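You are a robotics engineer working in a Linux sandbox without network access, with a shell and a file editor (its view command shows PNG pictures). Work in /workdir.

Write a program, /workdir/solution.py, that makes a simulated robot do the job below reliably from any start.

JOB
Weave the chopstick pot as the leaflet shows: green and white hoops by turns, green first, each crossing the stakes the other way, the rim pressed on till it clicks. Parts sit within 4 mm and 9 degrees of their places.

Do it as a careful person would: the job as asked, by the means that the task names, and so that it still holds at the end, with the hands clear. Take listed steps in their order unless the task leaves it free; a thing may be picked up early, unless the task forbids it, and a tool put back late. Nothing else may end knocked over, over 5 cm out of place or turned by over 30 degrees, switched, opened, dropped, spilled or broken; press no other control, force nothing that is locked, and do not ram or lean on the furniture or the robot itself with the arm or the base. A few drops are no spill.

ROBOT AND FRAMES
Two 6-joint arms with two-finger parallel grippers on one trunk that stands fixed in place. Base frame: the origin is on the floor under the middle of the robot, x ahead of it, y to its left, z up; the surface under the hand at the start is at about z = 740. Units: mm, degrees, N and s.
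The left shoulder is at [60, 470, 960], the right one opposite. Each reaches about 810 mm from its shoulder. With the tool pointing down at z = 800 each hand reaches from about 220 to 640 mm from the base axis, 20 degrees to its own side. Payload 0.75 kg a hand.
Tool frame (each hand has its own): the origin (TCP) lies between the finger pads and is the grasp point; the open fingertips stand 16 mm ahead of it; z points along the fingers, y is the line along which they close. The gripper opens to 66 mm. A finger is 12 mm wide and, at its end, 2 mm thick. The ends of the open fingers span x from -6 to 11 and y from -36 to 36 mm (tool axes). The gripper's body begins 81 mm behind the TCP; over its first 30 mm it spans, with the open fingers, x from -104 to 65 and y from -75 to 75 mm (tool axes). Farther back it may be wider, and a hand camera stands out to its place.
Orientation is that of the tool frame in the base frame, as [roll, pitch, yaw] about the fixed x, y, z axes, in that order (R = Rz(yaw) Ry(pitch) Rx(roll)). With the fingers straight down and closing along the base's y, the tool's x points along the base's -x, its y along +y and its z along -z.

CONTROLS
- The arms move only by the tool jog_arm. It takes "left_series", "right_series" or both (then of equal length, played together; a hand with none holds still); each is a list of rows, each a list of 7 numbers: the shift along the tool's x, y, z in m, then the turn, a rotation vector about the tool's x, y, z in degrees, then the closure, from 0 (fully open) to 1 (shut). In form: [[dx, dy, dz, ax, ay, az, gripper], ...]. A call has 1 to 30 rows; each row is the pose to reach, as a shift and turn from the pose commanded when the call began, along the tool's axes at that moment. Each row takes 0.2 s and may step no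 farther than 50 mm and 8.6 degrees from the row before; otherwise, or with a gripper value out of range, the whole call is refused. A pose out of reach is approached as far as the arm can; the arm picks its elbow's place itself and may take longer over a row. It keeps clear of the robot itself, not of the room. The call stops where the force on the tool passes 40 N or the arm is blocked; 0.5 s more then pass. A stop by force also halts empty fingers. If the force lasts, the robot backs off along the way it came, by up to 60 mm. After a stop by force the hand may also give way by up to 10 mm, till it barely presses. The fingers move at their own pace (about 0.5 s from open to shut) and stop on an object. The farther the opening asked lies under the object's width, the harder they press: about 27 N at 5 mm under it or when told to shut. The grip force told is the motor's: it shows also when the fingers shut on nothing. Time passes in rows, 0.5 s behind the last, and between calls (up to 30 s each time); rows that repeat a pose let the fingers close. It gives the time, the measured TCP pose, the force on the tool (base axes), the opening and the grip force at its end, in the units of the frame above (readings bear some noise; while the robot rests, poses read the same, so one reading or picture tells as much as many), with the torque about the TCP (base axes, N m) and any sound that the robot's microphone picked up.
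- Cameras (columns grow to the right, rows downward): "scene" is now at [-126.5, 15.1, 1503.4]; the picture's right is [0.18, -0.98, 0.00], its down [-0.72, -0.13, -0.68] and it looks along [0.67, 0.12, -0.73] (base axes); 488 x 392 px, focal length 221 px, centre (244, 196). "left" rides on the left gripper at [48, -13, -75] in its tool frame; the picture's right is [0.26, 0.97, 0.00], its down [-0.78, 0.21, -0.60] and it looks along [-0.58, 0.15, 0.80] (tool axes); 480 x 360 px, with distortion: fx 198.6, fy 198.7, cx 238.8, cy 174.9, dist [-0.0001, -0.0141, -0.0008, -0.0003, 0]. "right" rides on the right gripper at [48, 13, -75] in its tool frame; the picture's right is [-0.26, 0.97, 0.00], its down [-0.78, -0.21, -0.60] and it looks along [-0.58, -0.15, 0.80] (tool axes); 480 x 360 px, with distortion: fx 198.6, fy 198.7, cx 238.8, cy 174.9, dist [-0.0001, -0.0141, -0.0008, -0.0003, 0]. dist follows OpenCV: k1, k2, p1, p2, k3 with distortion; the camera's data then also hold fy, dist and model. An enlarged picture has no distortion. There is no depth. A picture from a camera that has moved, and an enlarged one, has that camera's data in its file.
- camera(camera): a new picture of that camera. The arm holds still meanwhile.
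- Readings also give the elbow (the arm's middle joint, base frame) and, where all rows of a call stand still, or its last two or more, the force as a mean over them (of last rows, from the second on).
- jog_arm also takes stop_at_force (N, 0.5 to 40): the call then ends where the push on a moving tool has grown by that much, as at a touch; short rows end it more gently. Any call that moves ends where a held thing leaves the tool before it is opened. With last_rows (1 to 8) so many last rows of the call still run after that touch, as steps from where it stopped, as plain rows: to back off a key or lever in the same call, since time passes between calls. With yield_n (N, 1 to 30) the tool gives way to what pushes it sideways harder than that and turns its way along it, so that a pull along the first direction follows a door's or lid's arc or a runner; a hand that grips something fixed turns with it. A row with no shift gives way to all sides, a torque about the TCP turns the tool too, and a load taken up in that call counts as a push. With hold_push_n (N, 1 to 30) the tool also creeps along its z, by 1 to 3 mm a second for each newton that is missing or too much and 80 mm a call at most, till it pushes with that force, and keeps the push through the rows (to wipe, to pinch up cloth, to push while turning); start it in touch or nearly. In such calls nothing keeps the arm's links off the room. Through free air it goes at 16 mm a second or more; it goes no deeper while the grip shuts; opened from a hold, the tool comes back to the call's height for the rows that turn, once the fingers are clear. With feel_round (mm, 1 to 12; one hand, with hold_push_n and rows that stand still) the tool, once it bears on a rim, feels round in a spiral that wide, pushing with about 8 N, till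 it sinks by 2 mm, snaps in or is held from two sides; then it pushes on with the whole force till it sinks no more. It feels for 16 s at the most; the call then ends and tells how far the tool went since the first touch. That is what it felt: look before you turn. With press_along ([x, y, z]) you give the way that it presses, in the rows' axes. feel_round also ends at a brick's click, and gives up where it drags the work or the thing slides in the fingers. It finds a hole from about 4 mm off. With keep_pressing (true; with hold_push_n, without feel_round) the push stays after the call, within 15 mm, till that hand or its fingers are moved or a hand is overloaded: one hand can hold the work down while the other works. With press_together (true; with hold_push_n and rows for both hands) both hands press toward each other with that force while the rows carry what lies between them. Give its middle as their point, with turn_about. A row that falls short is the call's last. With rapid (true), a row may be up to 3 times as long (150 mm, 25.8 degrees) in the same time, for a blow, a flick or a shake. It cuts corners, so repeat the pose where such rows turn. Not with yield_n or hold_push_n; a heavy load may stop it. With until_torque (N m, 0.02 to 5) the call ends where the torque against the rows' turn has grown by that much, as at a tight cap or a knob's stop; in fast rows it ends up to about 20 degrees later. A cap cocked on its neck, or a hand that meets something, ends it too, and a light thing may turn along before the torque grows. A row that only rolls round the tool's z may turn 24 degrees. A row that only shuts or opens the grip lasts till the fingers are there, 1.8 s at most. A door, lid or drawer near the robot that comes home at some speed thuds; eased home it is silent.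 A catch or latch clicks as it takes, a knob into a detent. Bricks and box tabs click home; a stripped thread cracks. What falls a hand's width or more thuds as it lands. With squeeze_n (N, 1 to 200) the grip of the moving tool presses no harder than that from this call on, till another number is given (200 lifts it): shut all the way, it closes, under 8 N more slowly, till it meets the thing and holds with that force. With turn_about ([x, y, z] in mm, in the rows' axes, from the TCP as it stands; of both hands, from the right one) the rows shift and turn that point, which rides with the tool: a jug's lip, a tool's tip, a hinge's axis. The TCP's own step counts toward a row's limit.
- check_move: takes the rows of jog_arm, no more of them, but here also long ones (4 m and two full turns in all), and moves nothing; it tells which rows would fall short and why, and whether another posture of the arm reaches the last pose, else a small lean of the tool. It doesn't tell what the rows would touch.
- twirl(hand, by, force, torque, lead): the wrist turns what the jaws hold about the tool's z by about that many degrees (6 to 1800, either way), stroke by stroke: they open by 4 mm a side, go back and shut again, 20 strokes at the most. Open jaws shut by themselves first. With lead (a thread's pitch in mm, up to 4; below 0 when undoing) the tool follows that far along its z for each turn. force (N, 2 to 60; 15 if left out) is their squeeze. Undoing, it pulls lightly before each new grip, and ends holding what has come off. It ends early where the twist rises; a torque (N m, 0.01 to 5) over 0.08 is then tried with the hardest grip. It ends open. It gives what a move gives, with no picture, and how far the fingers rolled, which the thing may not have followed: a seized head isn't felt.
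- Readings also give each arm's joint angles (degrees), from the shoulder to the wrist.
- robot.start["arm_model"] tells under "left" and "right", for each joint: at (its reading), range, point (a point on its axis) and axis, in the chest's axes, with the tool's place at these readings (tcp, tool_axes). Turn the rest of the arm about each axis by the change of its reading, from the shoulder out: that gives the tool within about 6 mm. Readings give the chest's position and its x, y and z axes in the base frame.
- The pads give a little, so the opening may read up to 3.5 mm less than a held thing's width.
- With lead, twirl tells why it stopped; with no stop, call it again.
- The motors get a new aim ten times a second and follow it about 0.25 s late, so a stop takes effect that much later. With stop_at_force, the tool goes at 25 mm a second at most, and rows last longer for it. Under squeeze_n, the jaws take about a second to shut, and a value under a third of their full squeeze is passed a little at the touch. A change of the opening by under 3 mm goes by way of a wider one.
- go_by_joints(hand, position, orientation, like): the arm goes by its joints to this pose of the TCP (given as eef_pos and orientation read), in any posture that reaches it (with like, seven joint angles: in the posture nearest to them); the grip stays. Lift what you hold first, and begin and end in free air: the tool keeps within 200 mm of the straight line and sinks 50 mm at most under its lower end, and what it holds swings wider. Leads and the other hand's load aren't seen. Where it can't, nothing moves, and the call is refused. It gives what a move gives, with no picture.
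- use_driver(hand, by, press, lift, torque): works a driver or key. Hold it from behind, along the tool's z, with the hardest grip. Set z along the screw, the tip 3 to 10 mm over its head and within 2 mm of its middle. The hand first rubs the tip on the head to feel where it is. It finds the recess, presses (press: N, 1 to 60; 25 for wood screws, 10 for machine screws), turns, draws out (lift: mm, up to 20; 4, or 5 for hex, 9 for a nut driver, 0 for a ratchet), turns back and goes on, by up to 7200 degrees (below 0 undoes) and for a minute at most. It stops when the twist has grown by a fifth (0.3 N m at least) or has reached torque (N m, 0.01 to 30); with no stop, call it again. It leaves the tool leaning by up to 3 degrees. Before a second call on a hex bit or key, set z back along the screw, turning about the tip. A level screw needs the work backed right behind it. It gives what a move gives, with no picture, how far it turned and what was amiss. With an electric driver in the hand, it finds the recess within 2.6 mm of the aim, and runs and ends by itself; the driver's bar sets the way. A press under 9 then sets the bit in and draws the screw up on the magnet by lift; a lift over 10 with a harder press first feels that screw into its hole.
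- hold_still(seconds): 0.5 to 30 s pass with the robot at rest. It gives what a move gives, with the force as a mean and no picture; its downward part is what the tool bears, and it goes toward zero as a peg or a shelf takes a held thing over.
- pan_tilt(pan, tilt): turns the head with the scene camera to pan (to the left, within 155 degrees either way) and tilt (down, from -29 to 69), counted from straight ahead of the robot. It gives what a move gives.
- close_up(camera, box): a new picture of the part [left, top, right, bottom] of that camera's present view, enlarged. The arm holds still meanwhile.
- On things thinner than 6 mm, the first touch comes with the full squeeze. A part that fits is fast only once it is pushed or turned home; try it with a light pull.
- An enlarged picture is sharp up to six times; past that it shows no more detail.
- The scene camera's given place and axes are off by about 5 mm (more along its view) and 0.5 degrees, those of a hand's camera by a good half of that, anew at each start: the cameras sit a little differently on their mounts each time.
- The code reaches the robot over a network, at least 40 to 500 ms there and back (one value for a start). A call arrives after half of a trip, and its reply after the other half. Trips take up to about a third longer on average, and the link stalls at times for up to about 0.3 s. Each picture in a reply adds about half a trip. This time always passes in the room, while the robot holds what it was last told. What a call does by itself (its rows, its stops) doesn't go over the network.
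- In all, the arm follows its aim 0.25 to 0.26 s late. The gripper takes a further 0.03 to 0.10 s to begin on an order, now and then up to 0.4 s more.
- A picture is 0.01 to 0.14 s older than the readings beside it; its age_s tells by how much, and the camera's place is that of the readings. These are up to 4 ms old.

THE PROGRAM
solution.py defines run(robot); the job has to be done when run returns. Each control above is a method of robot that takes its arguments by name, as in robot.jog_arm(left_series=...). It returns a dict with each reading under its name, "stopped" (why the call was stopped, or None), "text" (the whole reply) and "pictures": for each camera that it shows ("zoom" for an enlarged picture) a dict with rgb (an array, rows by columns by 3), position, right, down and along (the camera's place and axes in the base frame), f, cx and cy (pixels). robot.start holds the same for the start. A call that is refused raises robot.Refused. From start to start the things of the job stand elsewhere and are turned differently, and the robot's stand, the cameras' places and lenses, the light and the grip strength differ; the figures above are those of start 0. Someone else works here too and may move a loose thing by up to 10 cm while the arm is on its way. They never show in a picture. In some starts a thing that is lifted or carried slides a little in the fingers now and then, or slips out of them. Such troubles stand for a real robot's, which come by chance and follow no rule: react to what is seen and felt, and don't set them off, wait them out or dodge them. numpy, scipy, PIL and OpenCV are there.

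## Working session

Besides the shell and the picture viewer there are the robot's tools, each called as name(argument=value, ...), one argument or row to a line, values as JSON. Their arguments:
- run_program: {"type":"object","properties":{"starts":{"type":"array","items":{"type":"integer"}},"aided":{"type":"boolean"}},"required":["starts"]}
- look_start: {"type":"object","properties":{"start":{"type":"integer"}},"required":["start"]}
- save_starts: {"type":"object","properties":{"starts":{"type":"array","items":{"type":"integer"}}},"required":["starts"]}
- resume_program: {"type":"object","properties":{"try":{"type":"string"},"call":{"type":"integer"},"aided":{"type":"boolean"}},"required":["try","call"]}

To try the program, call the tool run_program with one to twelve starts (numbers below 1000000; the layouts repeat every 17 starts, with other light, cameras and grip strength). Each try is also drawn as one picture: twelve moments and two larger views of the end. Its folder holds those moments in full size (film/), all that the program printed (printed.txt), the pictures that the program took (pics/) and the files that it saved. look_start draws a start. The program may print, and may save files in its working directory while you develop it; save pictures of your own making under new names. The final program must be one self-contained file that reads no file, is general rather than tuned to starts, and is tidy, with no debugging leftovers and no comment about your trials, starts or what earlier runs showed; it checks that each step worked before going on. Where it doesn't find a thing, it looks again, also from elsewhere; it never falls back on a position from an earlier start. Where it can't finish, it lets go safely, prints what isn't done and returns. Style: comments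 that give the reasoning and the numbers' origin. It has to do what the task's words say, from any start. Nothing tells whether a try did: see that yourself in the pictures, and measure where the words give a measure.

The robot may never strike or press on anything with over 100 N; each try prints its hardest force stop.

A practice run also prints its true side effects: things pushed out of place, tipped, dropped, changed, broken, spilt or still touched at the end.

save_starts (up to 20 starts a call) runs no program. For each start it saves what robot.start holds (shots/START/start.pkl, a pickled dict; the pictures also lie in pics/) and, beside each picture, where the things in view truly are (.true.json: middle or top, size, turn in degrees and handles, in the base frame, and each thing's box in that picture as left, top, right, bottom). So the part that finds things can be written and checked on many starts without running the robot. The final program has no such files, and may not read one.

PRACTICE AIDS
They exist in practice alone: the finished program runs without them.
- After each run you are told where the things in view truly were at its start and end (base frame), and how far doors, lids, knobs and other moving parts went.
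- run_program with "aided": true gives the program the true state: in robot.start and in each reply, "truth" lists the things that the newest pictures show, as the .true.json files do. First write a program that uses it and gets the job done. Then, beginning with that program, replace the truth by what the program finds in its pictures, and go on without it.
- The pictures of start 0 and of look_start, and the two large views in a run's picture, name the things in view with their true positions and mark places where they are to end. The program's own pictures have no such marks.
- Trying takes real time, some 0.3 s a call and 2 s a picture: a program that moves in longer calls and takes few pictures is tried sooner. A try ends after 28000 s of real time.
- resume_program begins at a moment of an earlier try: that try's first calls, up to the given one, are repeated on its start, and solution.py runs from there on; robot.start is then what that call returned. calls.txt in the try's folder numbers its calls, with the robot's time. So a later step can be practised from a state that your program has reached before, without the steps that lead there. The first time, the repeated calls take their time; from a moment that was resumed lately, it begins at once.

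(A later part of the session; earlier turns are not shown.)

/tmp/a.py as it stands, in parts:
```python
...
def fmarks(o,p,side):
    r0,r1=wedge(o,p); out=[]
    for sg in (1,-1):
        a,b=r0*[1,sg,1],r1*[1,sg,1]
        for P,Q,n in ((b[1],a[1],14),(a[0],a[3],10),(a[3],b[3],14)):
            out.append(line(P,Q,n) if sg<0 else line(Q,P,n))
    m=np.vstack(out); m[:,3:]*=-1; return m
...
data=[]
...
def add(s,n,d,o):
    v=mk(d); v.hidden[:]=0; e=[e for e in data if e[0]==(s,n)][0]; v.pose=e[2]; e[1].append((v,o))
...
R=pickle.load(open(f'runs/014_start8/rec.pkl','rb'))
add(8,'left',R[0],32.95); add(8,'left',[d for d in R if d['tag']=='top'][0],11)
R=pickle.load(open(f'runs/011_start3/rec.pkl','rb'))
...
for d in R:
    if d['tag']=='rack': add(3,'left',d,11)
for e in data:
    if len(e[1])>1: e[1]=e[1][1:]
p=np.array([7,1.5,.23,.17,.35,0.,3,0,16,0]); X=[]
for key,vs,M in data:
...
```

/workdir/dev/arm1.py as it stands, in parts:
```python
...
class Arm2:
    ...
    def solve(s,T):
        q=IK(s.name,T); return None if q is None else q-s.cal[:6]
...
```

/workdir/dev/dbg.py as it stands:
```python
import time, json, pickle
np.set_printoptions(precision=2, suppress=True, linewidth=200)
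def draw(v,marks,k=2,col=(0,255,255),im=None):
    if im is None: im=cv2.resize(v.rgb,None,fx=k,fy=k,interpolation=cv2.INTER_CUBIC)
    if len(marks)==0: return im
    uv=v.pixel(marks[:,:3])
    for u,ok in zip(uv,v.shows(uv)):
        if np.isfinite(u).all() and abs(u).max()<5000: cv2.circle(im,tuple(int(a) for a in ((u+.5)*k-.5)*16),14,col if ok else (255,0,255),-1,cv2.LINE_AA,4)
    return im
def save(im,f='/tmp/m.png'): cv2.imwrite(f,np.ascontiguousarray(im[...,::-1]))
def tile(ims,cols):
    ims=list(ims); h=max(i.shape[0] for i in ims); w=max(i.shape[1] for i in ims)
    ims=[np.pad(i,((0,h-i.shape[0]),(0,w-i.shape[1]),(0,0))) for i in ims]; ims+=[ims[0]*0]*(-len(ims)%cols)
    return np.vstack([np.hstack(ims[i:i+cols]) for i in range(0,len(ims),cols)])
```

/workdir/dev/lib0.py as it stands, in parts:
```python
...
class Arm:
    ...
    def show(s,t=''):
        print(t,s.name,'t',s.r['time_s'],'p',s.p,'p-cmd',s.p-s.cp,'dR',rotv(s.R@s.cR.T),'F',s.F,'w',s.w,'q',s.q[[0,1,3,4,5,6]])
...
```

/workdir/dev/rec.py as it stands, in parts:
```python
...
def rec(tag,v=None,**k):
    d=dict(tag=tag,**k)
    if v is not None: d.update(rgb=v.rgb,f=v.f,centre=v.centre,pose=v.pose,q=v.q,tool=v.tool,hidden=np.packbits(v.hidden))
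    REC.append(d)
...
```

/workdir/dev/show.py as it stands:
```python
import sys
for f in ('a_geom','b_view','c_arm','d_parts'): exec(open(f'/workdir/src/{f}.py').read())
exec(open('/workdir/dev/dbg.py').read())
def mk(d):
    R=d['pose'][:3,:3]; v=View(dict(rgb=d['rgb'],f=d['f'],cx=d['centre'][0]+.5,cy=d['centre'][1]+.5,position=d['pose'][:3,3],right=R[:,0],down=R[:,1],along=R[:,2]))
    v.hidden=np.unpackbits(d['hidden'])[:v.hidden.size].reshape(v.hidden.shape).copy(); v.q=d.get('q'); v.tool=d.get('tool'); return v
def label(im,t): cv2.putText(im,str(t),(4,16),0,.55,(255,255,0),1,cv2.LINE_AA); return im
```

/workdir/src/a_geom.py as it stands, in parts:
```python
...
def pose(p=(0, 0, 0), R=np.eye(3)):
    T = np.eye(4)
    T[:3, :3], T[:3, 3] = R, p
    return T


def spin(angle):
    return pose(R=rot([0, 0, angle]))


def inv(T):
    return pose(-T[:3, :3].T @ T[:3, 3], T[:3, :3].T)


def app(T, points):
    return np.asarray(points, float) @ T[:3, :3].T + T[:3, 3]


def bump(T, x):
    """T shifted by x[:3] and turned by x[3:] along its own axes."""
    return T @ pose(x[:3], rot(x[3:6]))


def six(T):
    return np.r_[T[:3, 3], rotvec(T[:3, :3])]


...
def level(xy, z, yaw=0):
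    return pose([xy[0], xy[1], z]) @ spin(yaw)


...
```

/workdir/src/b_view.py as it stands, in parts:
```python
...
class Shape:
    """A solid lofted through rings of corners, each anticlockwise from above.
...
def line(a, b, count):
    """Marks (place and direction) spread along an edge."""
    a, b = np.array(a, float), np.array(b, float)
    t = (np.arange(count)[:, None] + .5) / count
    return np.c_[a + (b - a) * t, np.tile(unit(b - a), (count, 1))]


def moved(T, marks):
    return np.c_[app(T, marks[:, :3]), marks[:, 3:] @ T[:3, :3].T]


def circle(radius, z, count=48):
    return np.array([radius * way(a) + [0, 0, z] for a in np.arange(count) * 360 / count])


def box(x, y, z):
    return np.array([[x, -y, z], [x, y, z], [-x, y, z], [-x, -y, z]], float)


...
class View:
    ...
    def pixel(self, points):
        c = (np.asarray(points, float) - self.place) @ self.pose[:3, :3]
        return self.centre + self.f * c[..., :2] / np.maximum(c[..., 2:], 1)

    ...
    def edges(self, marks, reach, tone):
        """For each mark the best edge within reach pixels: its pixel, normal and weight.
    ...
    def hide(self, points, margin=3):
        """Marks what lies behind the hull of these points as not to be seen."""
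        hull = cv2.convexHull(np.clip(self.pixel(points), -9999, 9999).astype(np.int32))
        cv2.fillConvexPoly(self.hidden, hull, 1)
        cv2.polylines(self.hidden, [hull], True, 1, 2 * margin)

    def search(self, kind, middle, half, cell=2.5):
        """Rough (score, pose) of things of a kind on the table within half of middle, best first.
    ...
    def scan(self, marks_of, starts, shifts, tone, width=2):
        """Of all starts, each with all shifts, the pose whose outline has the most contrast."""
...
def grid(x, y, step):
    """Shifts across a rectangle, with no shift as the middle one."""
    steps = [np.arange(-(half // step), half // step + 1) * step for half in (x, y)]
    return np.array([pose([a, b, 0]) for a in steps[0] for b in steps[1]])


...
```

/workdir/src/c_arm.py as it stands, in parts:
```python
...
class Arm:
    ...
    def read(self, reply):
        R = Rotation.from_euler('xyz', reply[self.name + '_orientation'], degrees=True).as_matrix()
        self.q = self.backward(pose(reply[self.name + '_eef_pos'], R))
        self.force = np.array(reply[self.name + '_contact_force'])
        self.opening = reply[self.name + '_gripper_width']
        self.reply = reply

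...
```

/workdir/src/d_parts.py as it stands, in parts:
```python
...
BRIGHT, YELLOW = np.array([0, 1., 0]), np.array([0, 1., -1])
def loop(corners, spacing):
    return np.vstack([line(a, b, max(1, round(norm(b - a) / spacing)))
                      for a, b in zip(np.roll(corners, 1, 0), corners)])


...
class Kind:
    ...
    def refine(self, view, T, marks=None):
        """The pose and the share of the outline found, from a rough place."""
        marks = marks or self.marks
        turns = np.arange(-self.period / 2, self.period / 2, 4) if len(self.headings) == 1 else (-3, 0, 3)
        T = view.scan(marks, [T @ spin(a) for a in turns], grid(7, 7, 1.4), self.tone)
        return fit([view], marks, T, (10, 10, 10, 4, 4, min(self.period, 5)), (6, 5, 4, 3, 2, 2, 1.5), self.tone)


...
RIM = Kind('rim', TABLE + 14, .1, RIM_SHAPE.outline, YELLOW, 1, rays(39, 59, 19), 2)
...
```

View /tmp/m.png

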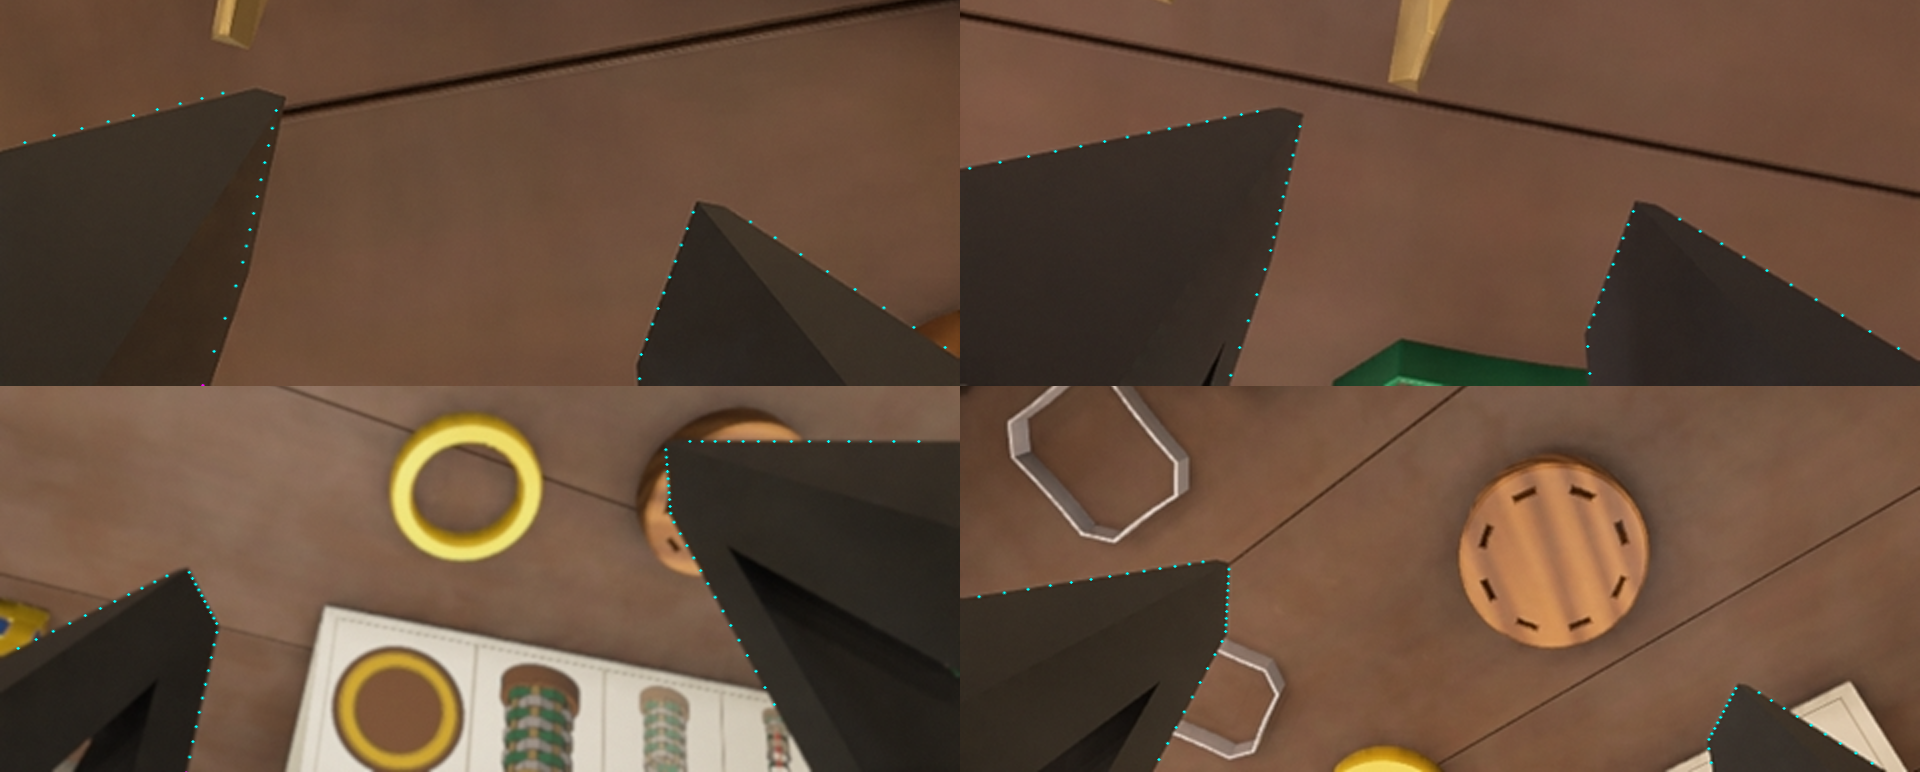

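```bash
cd /workdir; python3 - <<'EOF'
s=open('dev/fingers.py').read()
a=s.index("p=np.array([7,1.5"); 
s=s[:a].replace("add(8,'left',[d for d in R if d['tag']=='top'][0],11)","").replace("if d['tag']=='rack': add(3,'left',d,11)","pass")
s+='''
p=np.array([8.7,2.2,.23,.37,.43,.3,1,.1,16,0]); X=[]
for key,vs,M in data:
    v,o=vs[0]; T=v.scan(lambda T,v:fmarks(o,p,0),[pose([0,0,z]) for z in (-6,-3,0,3,6)],grid(9,9,.75),-BRIGHT,2); X.append(six(T))
X=np.array(X); n=len(X)
for reach in (4,2,2):
    obs=[[v.edges(moved(bump(np.eye(4),x),fmarks(o,p,0)),reach,-BRIGHT) for v,o in vs] for (key,vs,M),x in zip(data,X)]
    def res(p,i,x):
        key,vs,M=data[i]; T=bump(np.eye(4),x); r=[]
        for (v,o),(uv,n,w) in zip(vs,obs[i]):
            g=((v.pixel(app(T,fmarks(o,p,0)[:,:3]))-uv)*n).sum(1); r.append(np.sqrt(w/len(vs))*g)
        return np.concatenate(r)
    W=[1/np.sqrt(1+(res(p,i,X[i])/(.4*reach))**2) for i in range(n)]
    for it in range(3):
        Hs=np.zeros((8,8)); gs=np.zeros(8); keep=[]
        for i in range(n):
            f=lambda z:np.r_[W[i]*res(np.r_[z[:8],16,0],i,z[8:]),z[8:11]/2.5,z[11:]/.2]; z=np.r_[p[:8],X[i]]; r=f(z); J=np.stack([(f(z+d)-f(z-d))/2e-4 for d in 1e-4*np.eye(14)],1)
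            A,B=J[:,:8],J[:,8:]; Bi=np.linalg.pinv(B); Ap=A-B@(Bi@A); Hs+=Ap.T@Ap; gs+=Ap.T@(r-B@(Bi@r)); keep.append((r,A,Bi))
        dp=-np.linalg.solve(Hs,gs); p[:8]+=dp
        for i,(r,A,Bi) in enumerate(keep): X[i]-=Bi@(r+A@dp)
    print(reach,p.round(3).tolist(),X.mean(0),X.std(0))
print(X[::2].mean(0),X[1::2].mean(0))
for i in (6,16,17): print(data[i][0],X[i])
'''
open('/tmp/a.py','w').write(s)
EOF
python3 /tmp/a.py
cat > /tmp/b.py <<'EOF'
exec(open('/workdir/dev/show.py').read())
R=pickle.load(open(f'runs/014_start8/rec.pkl','rb'))
ds=[R[-7],R[-6],R[-5],R[-4],R[-3],R[-2]]; print([d['tag'] for d in ds])
ims=[cv2.resize(np.uint8(255*(d['rgb']/255.)**.8),None,fx=2,fy=2,interpolation=cv2.INTER_CUBIC) for d in (R[-4],R[-1])]
save(tile(ims,2))
EOF
python3 /tmp/b.py
```

```text
4 [7.772, 3.356, 0.21, 0.357, 0.414, 0.35, 1.671, 0.097, 16.0, 0.0] [ 0.    0.26 -0.12  0.01 -0.   -0.01] [2.44 2.02 2.86 0.08 0.03 0.11]
2 [7.905, 2.936, 0.205, 0.356, 0.423, 0.351, 1.652, 0.096, 16.0, 0.0] [-0.    0.27 -0.12  0.    0.   -0.01] [2.44 2.02 2.85 0.08 0.03 0.12]
2 [7.89, 2.985, 0.206, 0.357, 0.42, 0.351, 1.651, 0.096, 16.0, 0.0] [-0.    0.27 -0.12  0.    0.   -0.01] [2.44 2.02 2.85 0.08 0.03 0.12]
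[-0.61 -0.27  0.24  0.    0.   -0.  ] [ 0.61  0.81 -0.47  0.01 -0.   -0.02]
(3, 'left') [-0.2  -0.61  0.99 -0.01  0.02  0.  ]
(8, 'left') [ 1.34  0.08  2.52  0.04  0.02 -0.02]
(8, 'right') [ 2.95 -0.82 -3.1   0.02  0.01  0.01]
['cal', 'cal', 'cal', 'rimhover', 'rimheld', 'under']
```

View /tmp/m.png

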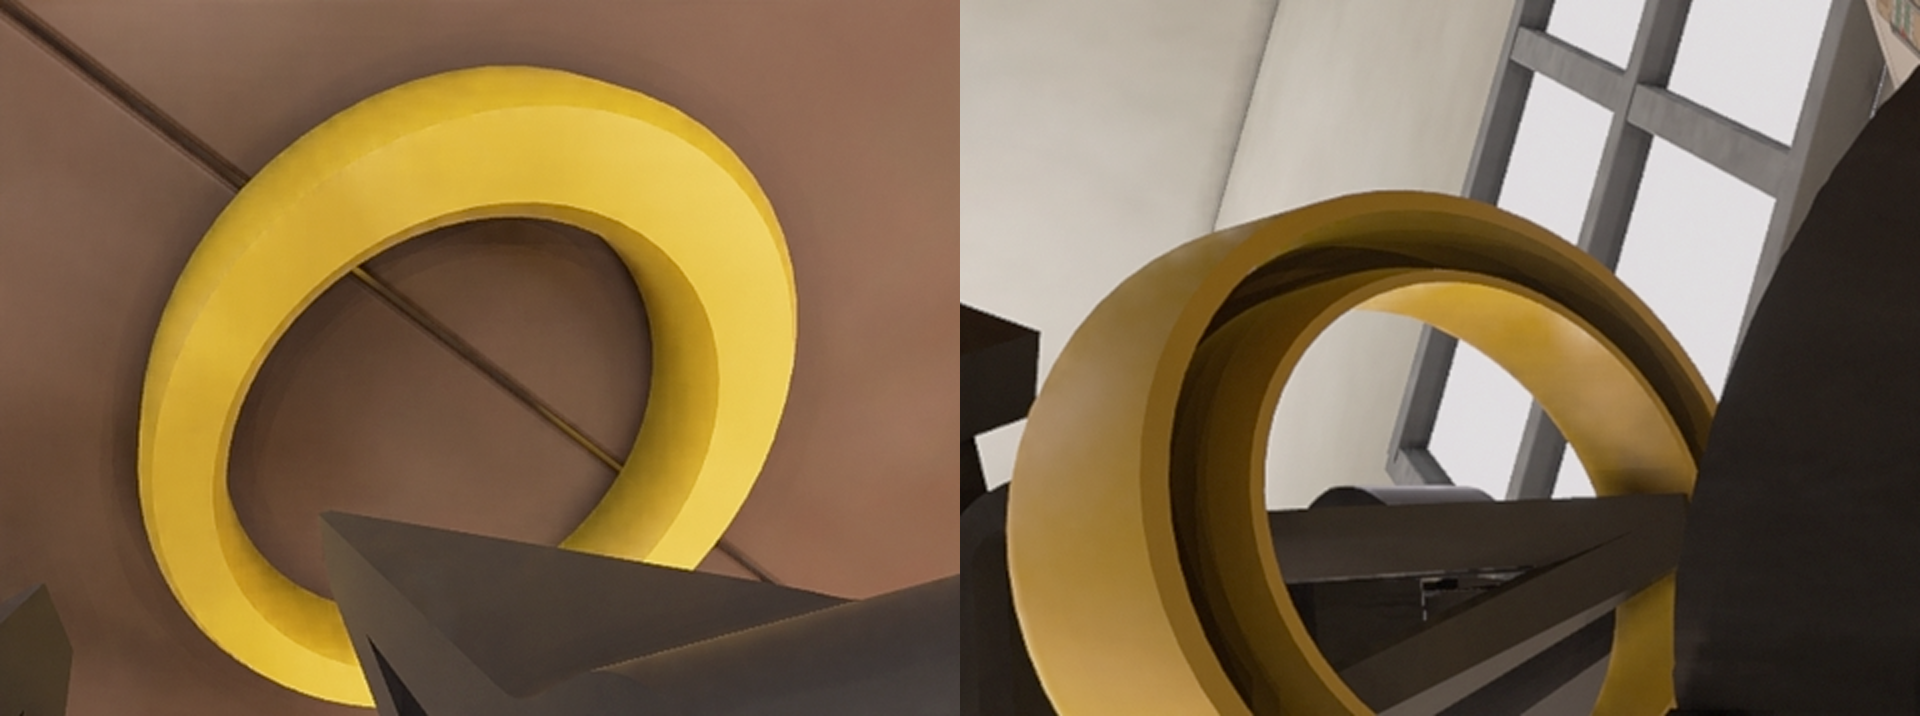

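```bash
cd /workdir; cat > dev/bundle.py <<'EOF'
def bundle(views,starts,marks,p,psig,xsig,reaches,tone):
    "marks(p,T,view,key) with a fixed selection"
    p=np.array(p,float); p0=p.copy(); n=len(p); X=np.zeros((len(views),6))
    for reach in reaches:
        sel=[marks(p,bump(T,x),v) for v,T,x in zip(views,starts,X)]
        obs=[v.edges(moved(bump(T,x),f(p)),reach,tone) for v,T,x,f in zip(views,starts,X,sel)]
        def res(z):
            return np.concatenate([((v.pixel(app(bump(T,x),f(z[:n])[:,:3]))-uv)*nn).sum(1) for v,T,x,f,(uv,nn,w) in zip(views,starts,z[n:].reshape(-1,6),sel,obs)])
        w0=np.concatenate([o[2] for o in obs]); z=np.r_[p,X.ravel()]; P=np.diag(1/np.r_[psig,np.tile(xsig,len(views))]**2.); zp=np.r_[p0,X.ravel()*0]
        for _ in range(4):
            r=res(z); J=np.stack([(res(z+d)-res(z-d))/2e-4 for d in 1e-4*np.eye(len(z))],1); w=w0/(1+(r/(.25*reach))**2)
            z=z-np.linalg.solve(J.T@(J*w[:,None])+P,J.T@(w*r)+P@(z-zp))
        p,X=z[:n],z[n:].reshape(-1,6)
    print(p,'hit',((abs(r)<1.2)&(w0>0)).sum()/(w0>0).sum())
    return p,[bump(T,x) for T,x in zip(starts,X)],sel
def shape_marks(make):
    def marks(p,T,v):
        S=make(p); cam=app(inv(T),v.place); facing=((cam-S.middles)*S.normals).sum(1)>0; keep=facing[S.sides[:,0]]&~facing[S.sides[:,1]]
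        return lambda p: make(p).marks[keep]
    return marks
EOF
cat > /tmp/b.py <<'EOF'
exec(open('/workdir/dev/show.py').read()); exec(open('/workdir/dev/bundle.py').read())
R=pickle.load(open(f'runs/014_start8/rec.pkl','rb'))
vs=[mk(d) for d in (R[-6],R[-5],R[-4])]
def make(p):
    w,h,c1,c2=p; ro,ri=38+w,38-w
    return Shape([circle(ro,-h,36),circle(ro,-c1,36),circle(ro-c1,0,36),circle(ri+c2,0,36),circle(ri,-c2,36),circle(ri,-h,36)],True,99)
Ts=[]
for v in vs:
    T=v.search(RIM,np.array([490,-40]),100)[0][1]; Ts.append(RIM.refine(v,T)[0])
def marks(p,T,v):
    f=shape_marks(make)(p,T,v); return f
p,Ts,sel=bundle(vs,Ts,marks,[7,14,1,1],[2,3,1,1],[10,10,10,4,4,.01],(8,5,3,2,2),YELLOW)
ims=[draw(v,moved(T,np.vstack([f(p),loop(circle(38+p[0]-p[2],0),9),loop(circle(38-p[0]+p[3],0),9)]))) for v,T,f in list(zip(vs,Ts,sel))[1:]]
# rack
vs=[];Ts=[]
for s in (5,8):
  for d in pickle.load(open(f'runs/013_start{s}/rec.pkl','rb')):
    if d['tag']=='rack':
        v=mk(d); c=np.array([t['centre'] for t in d['stakes']]); T=level(c.mean(0),778,d['stakes'][0]['yaw'])
        v.st=c; vs.append(v); Ts.append(T)
def rmake(p): return Shape([box(p[0],p[1],-p[2]),box(p[0],p[1],0)],spacing=9999)
def rmarks(p,T,v):
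    S=rmake(p); cam=app(inv(T),v.place); facing=((cam-S.middles)*S.normals).sum(1)>0; keep=facing[S.sides[:,0]]&~facing[S.sides[:,1]]|(facing[S.sides[:,0]]&(S.sides[:,0]==5))
    def f(p):
        S=rmake(p); out=[]
        for m in S.marks[keep]:
            L=abs(m[3:])@[p[0],p[1],p[2]/2]; out.append(line(m[:3]-L*m[3:],m[:3]+L*m[3:],30 if abs(m[3])>.9 else 10))
        for k in range(8): out.append(moved(pose([28*k-98,0,0]),np.vstack([line(a,b,3) for a,b in zip(np.roll(box(p[3],p[4],0)[::-1],1,0),box(p[3],p[4],0)[::-1])])))
        return np.vstack(out)
    return f
p=[118,22,38,2,6.3]
Ts=[v.scan(lambda T,v:rmarks(p,T,v)(p),[T@spin(a) for a in (-4,-2,0,2,4)],grid(14,14,1),BRIGHT,3) for v,T in zip(vs,Ts)]
p,Ts,sel=bundle(vs,Ts,rmarks,p,[9,5,9,1,1],[5,5,5,2,2,3],(10,8,5,3,2,2,1.5),BRIGHT)
print([T[2,3].round(1) for T in Ts])
ims+=[draw(v,moved(T,f(p))) for v,T,f in list(zip(vs,Ts,sel))[3:5]]
save(tile(ims,2))
EOF
python3 /tmp/b.py
```

```text
[ 6.25 13.18  1.32  0.64] hit 0.9752475247524752
[115.05  22.12  38.9    1.84   6.38] hit 0.9429657794676806
[np.float64(781.6), np.float64(771.9), np.float64(770.8), np.float64(770.9), np.float64(768.6), np.float64(768.1), np.float64(768.5)]
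```

View /tmp/m.png

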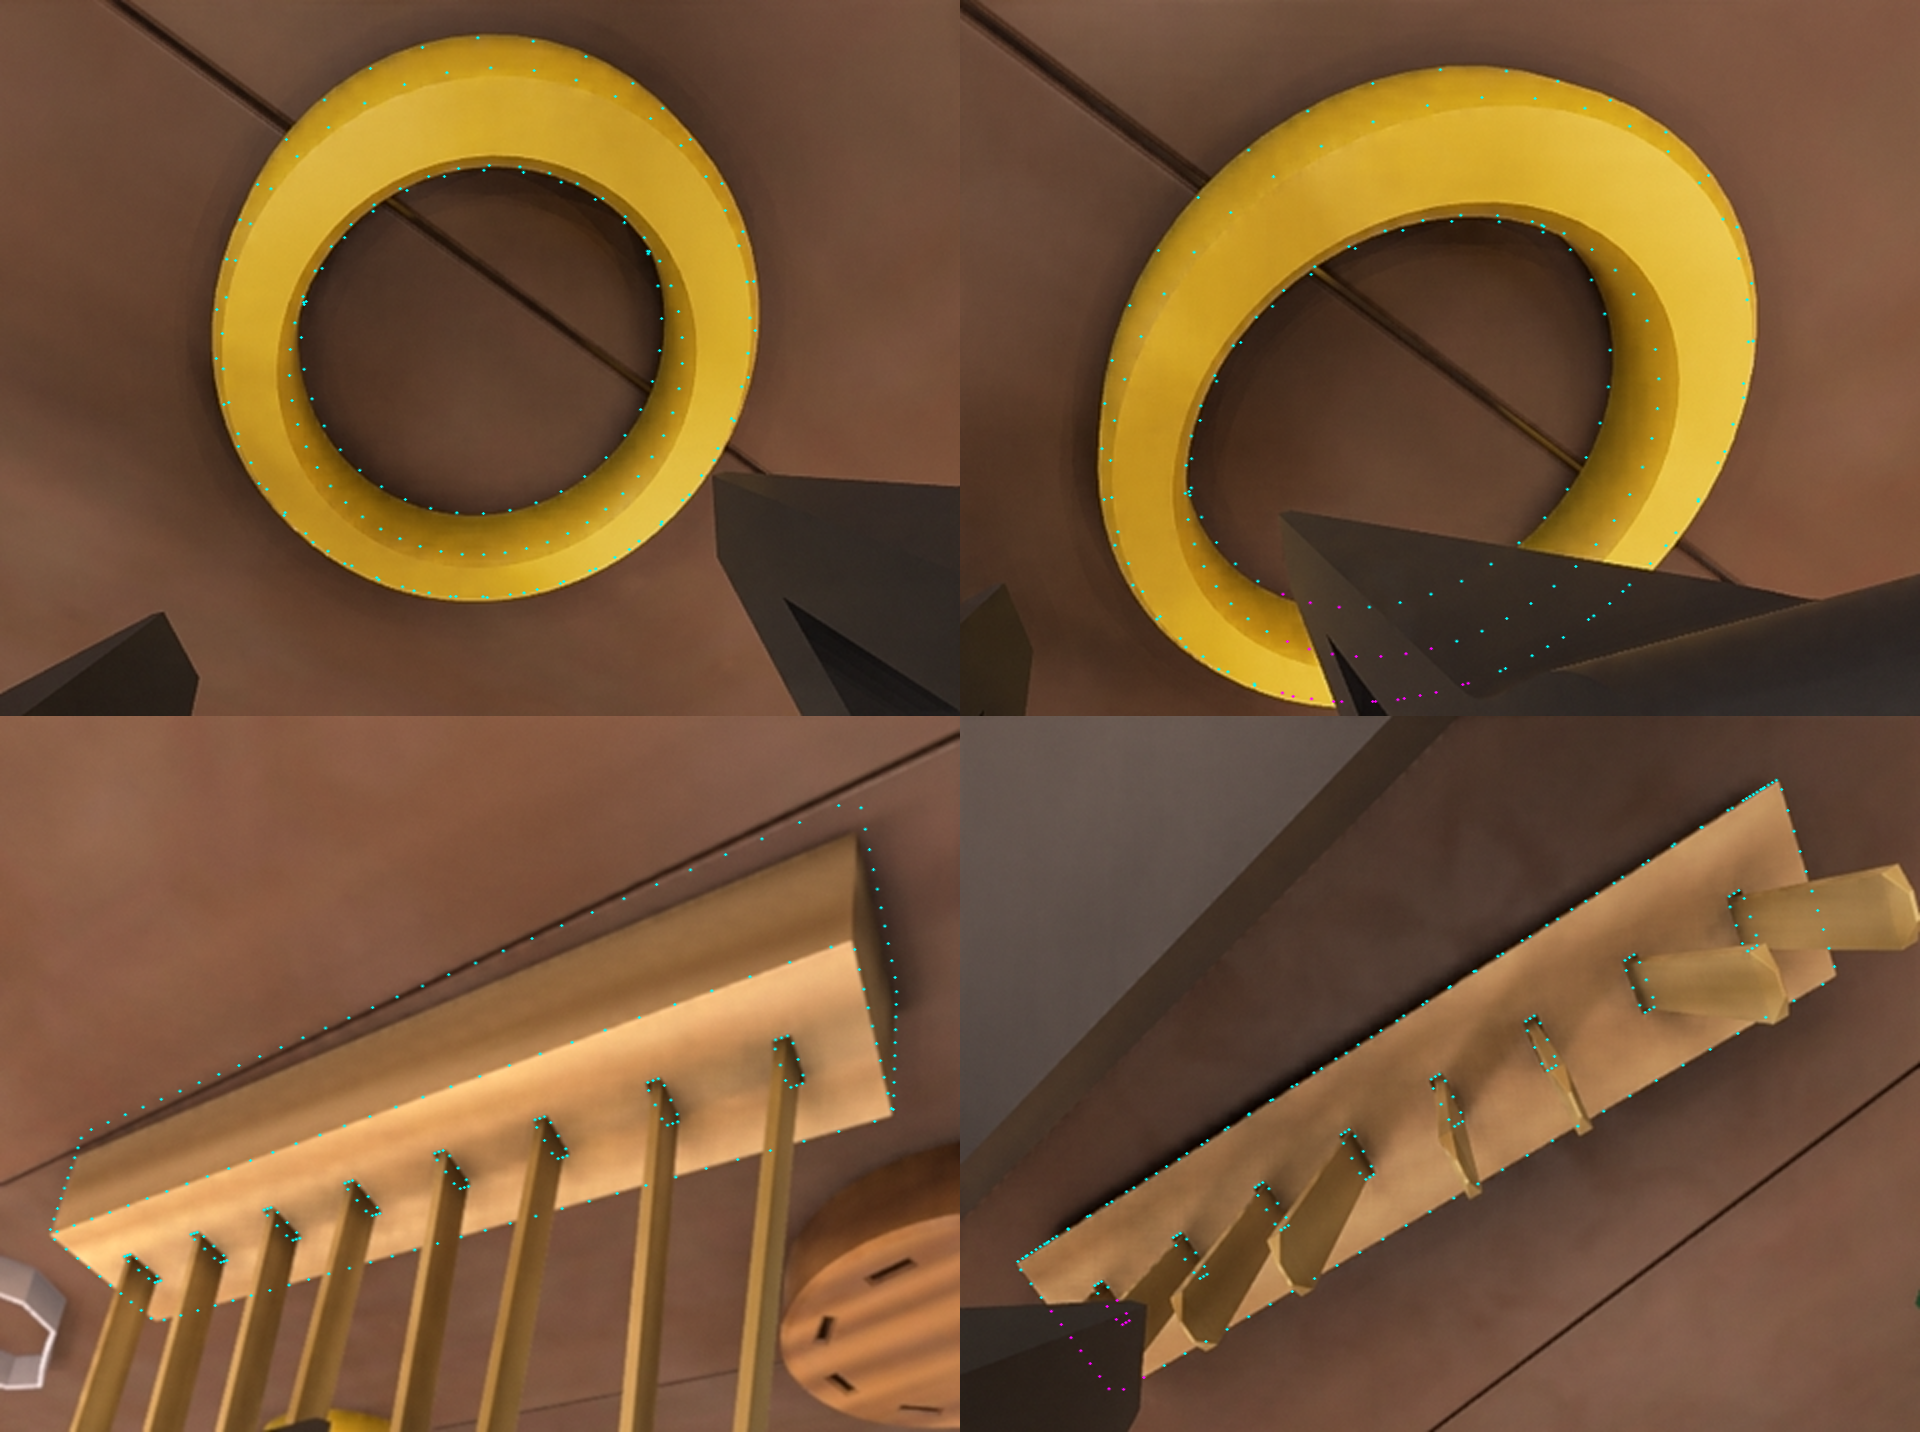

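```bash
cd /workdir; grep -v "^cal" runs/011_start3/printed.txt | cut -c1-130 | head -52; cat > /tmp/b.py <<'EOF'
exec(open('/workdir/dev/show.py').read()); exec(open('/workdir/dev/bundle.py').read())
R=pickle.load(open(f'runs/014_start8/rec.pkl','rb'))
vs=[mk(d) for d in (R[-6],R[-5],R[-4])]
vs[2].hide(np.array([vs[2].place+vs[2].pose[:3,:3]@np.r_[(np.array(u)-vs[2].centre)/vs[2].f,1]*50 for u in ((150,245),(480,295),(480,360),(170,360))]))
def make(p):
    w,h,c1,c2=p; ro,ri=38+w,38-w
    return Shape([circle(ro,-h,36),circle(ro,-c1,36),circle(ro-c1,0,36),circle(ri+c2,0,36),circle(ri,-c2,36),circle(ri,-h,36)],True,99)
Ts=[RIM.refine(v,v.search(RIM,np.array([490,-40]),100)[0][1])[0] for v in vs]
def marks(p,T,v):
    f=shape_marks(make)(p,T,v); return lambda p:np.vstack([f(p),loop(circle(38+p[0]-p[2],0,36),9),loop(circle(38-p[0]+p[3],0,36)[::-1],9)])
p,Ts,sel=bundle(vs,Ts,marks,[6.3,14,2,2],[2,3,1,1],[10,10,10,4,4,.01],(5,4,3,2,2),np.array([0,1,-.5]))
EOF
python3 /tmp/b.py
```

```text
0 rack [ 4.03 -2.93  0.02 -0.05  1.41 -0.26] 0.2452229 0.8135593220338984
  grip 1.7 [-0.39  0.02 -0.17  0.2   0.09 -0.16]
  held [ 1.55 -1.45 -0.07 -0.15 -0.08  0.16] 0.92 foot [ 0.06 -0.28  0.09  0.14 -0.02  0.  ] 0.97
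  trim True 7.4 [0.92 0.24 2.02] [ 8.3 -4.9 -4.2]
  in [-1.46 -0.1  -4.03] [-12.8   9.2  -0.7]
  d 14 [ -0.38  -0.32 -11.85] [ 14.6 -10.2  -0.6] [ 0.07  1.94 -1.03 -0.19  1.01 -0.05] 1.6 []
  d 20 [  0.75  -0.26 -17.05] [ 0.1 -0.2  4.8] [ 0.07 -0.11 -1.07 -0.32  0.92  0.3 ] 1.6 []
  d 24 [  0.94  -0.15 -21.15] [ 2.7 -0.9  5.3] [ 0.09 -0.2  -0.9  -0.33  0.74  0.3 ] 1.6 []
  d 28 [  3.12  -0.34 -21.75] [12.  -8.7 13.3] [ 0.08 -0.58 -0.89 -0.51  0.61  0.12] 1.7 []
  d 34 [  6.18   0.2  -22.05] [10.3 -6.4 18.2] [ 0.09 -1.17 -0.95 -0.5   0.56  0.31] 1.7 []
  after [-0.63  0.89  0.18  0.13  0.    0.31] 0.8504464285714286
1 rack [ 8.37 -3.49  0.01  0.04 -0.53  0.53] 0.014566235 0.06779661016949153
  grip 1.3 [-0.    0.    0.6   0.29  0.7  -0.07]
  held [ 1.19  0.3   0.13  0.96  0.3  -2.08] 0.95 foot [ 0.18 -0.26  0.19  0.02  0.02 -0.09] 0.93
  trim True 6.0 [ 0.92 -0.25  2.16] [ 6.  -2.4 -2.7]
  in [-1.55 -0.26 -7.23] [-15.2   8.2  -0.3]
  d 14 [  0.91  -0.85 -12.29] [ 9.9 -5.8  0.3] [ 0.25  1.35 -0.58 -0.43  0.47  0.27] 1.3 []
  d 20 [ -0.34  -0.59 -19.89] [-1.2  0.9  7.6] [-0.01 -0.85  0.01 -0.42  0.04  0.15] 1.3 []
  d 24 [  2.12  -0.83 -20.11] [-12.4   6.5   6.9] [-0.12 -1.01  0.24 -0.32  0.36 -0.08] 1.3 []
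  d 28 [  4.17  -3.97 -20.2 ] [12.2 -8.1 17. ] [ 0.12 -1.44 -0.46 -0.39  0.05  0.43] 1.4 []
  d 34 [  6.5   -6.05 -20.71] [ 6.  -3.6 21.6] [ 0.18 -1.8  -0.91 -0.5   0.34  0.35] 1.7 []
  pull [ -0.89   1.39 -12.95] [-3.   1.1 -7.7]
  after [0.02 2.42 0.14 3.79 0.67 0.97] 0.6839729119638827
2 rack [ 8.76 -0.12  0.03 -0.2   1.34 -1.61] 0.2224662 0.7428571428571429
  grip 1.9 [-0.65  0.4  -0.58  0.09  0.21  0.19]
  held [ 1.31 -2.11 -0.05 -1.06 -0.24  0.08] 0.97 foot [-0.22  1.56  0.01  0.09 -0.05  1.88] 0.92
  trim True 5.9 [0.92 0.91 2.6 ] [ 5.7 -5.5  3.2]
  in [1.79 0.89 2.45] [-12.6   7.5   6.8]
  held [ 0.2  -1.1  -0.09  0.5   0.12  0.48] 1.0 foot [ 0.01  1.57  0.04  0.07 -0.13  1.92] 0.93
  trim True 5.9 [0.61 1.01 2.59] [ 3.9 -2.8  1.6]
  in [1.74 1.34 2.41] [-9.5  6.6  9.9]
  held [ 0.19 -0.75 -0.06  0.37  0.14  0.15] 1.0 foot [-0.09  1.67  0.21  0.12 -0.12  1.92] 0.93
  trim True 2.5 [0.76 0.69 2.35] [ 1.7 -1.1  5.4]
  in [1.12 0.78 2.06] [-2.4  2.6 11.1]
  d 14 [  1.14  -1.13 -13.7 ] [ 2.2 -1.7  5.9] [ 0.1  -0.4  -0.76 -0.42  0.72  0.19] 1.6 []
  d 20 [  0.83  -1.3  -19.87] [ 4.5 -5.   8.6] [-0.2  -0.37 -0.78 -0.48  0.78  0.14] 1.6 []
  d 24 [  2.18   0.33 -19.82] [ 13.2 -12.    3.9] [-0.17  0.96 -0.69 -0.51  0.64 -0.07] 1.6 []
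  d 28 [  4.29   3.41 -20.29] [10.1 -7.3 17.2] [-0.05 -1.31 -0.64 -0.32  0.24  0.04] 1.7 []
  d 34 [  5.24   5.35 -20.49] [ 1.8 -1.6 17.8] [-0.08 -1.89 -0.79 -0.28  0.46 -0.06] 1.6 []
  after [ 0.19  1.34  0.27  0.13 -0.1   2.15] 0.8191964285714286
3 rack [10.78  0.32  0.01 -0.39 -0.1  -0.13] 0.04155719 0.14285714285714285
  grip 1.6 [ 0.89  0.46  0.69  0.04  0.05 -0.26]
  held [ 1.08 -2.33 -0.06 -0.91 -0.27  0.11] 0.95 foot [ 0.28 -0.3   0.13  0.01 -0.05 -0.03] 0.88
  trim True 4.5 [ 0.44 -0.99  2.79] [-3.4  1.  -1.1]
  in [-0.03 -0.19 -0.47] [-3.7  2.1  8. ]
  held [ 0.39 -1.59 -0.11  0.74  0.13  0.42] 1.0 foot [ 0.1  -0.24  0.16  0.06 -0.03 -0.02] 0.91
  trim True 5.7 [-0.07 -1.47  3.36] [ 1.5 -1.7 -1.5]
  in [-1.03  2.26 -4.45] [-5.8  3.4  2.3]
  d 14 [ -0.54   2.35 -14.75] [ 2.9 -1.3  5.1] [-0.04 -0.63 -0.14 -0.53  0.32  0.24] 1.6 []
  d 20 [ -0.46   2.25 -21.06] [1.  0.7 5.6] [-0.03 -0.69  0.03 -0.3   0.11  0.22] 1.6 []
  d 24 [ -1.24   0.58 -22.35] [-13.6   7.6   2.6] [-0.07 -0.68  0.33 -0.42  0.59  0.22] 1.6 []
  d 28 [  0.46  -2.52 -22.94] [10.  -6.8 15.2] [-0.16 -0.9  -0.87 -0.54  0.61  0.32] 1.6 []
[ 6.22 12.29 -0.14 -0.29] hit 0.9173553719008265
```

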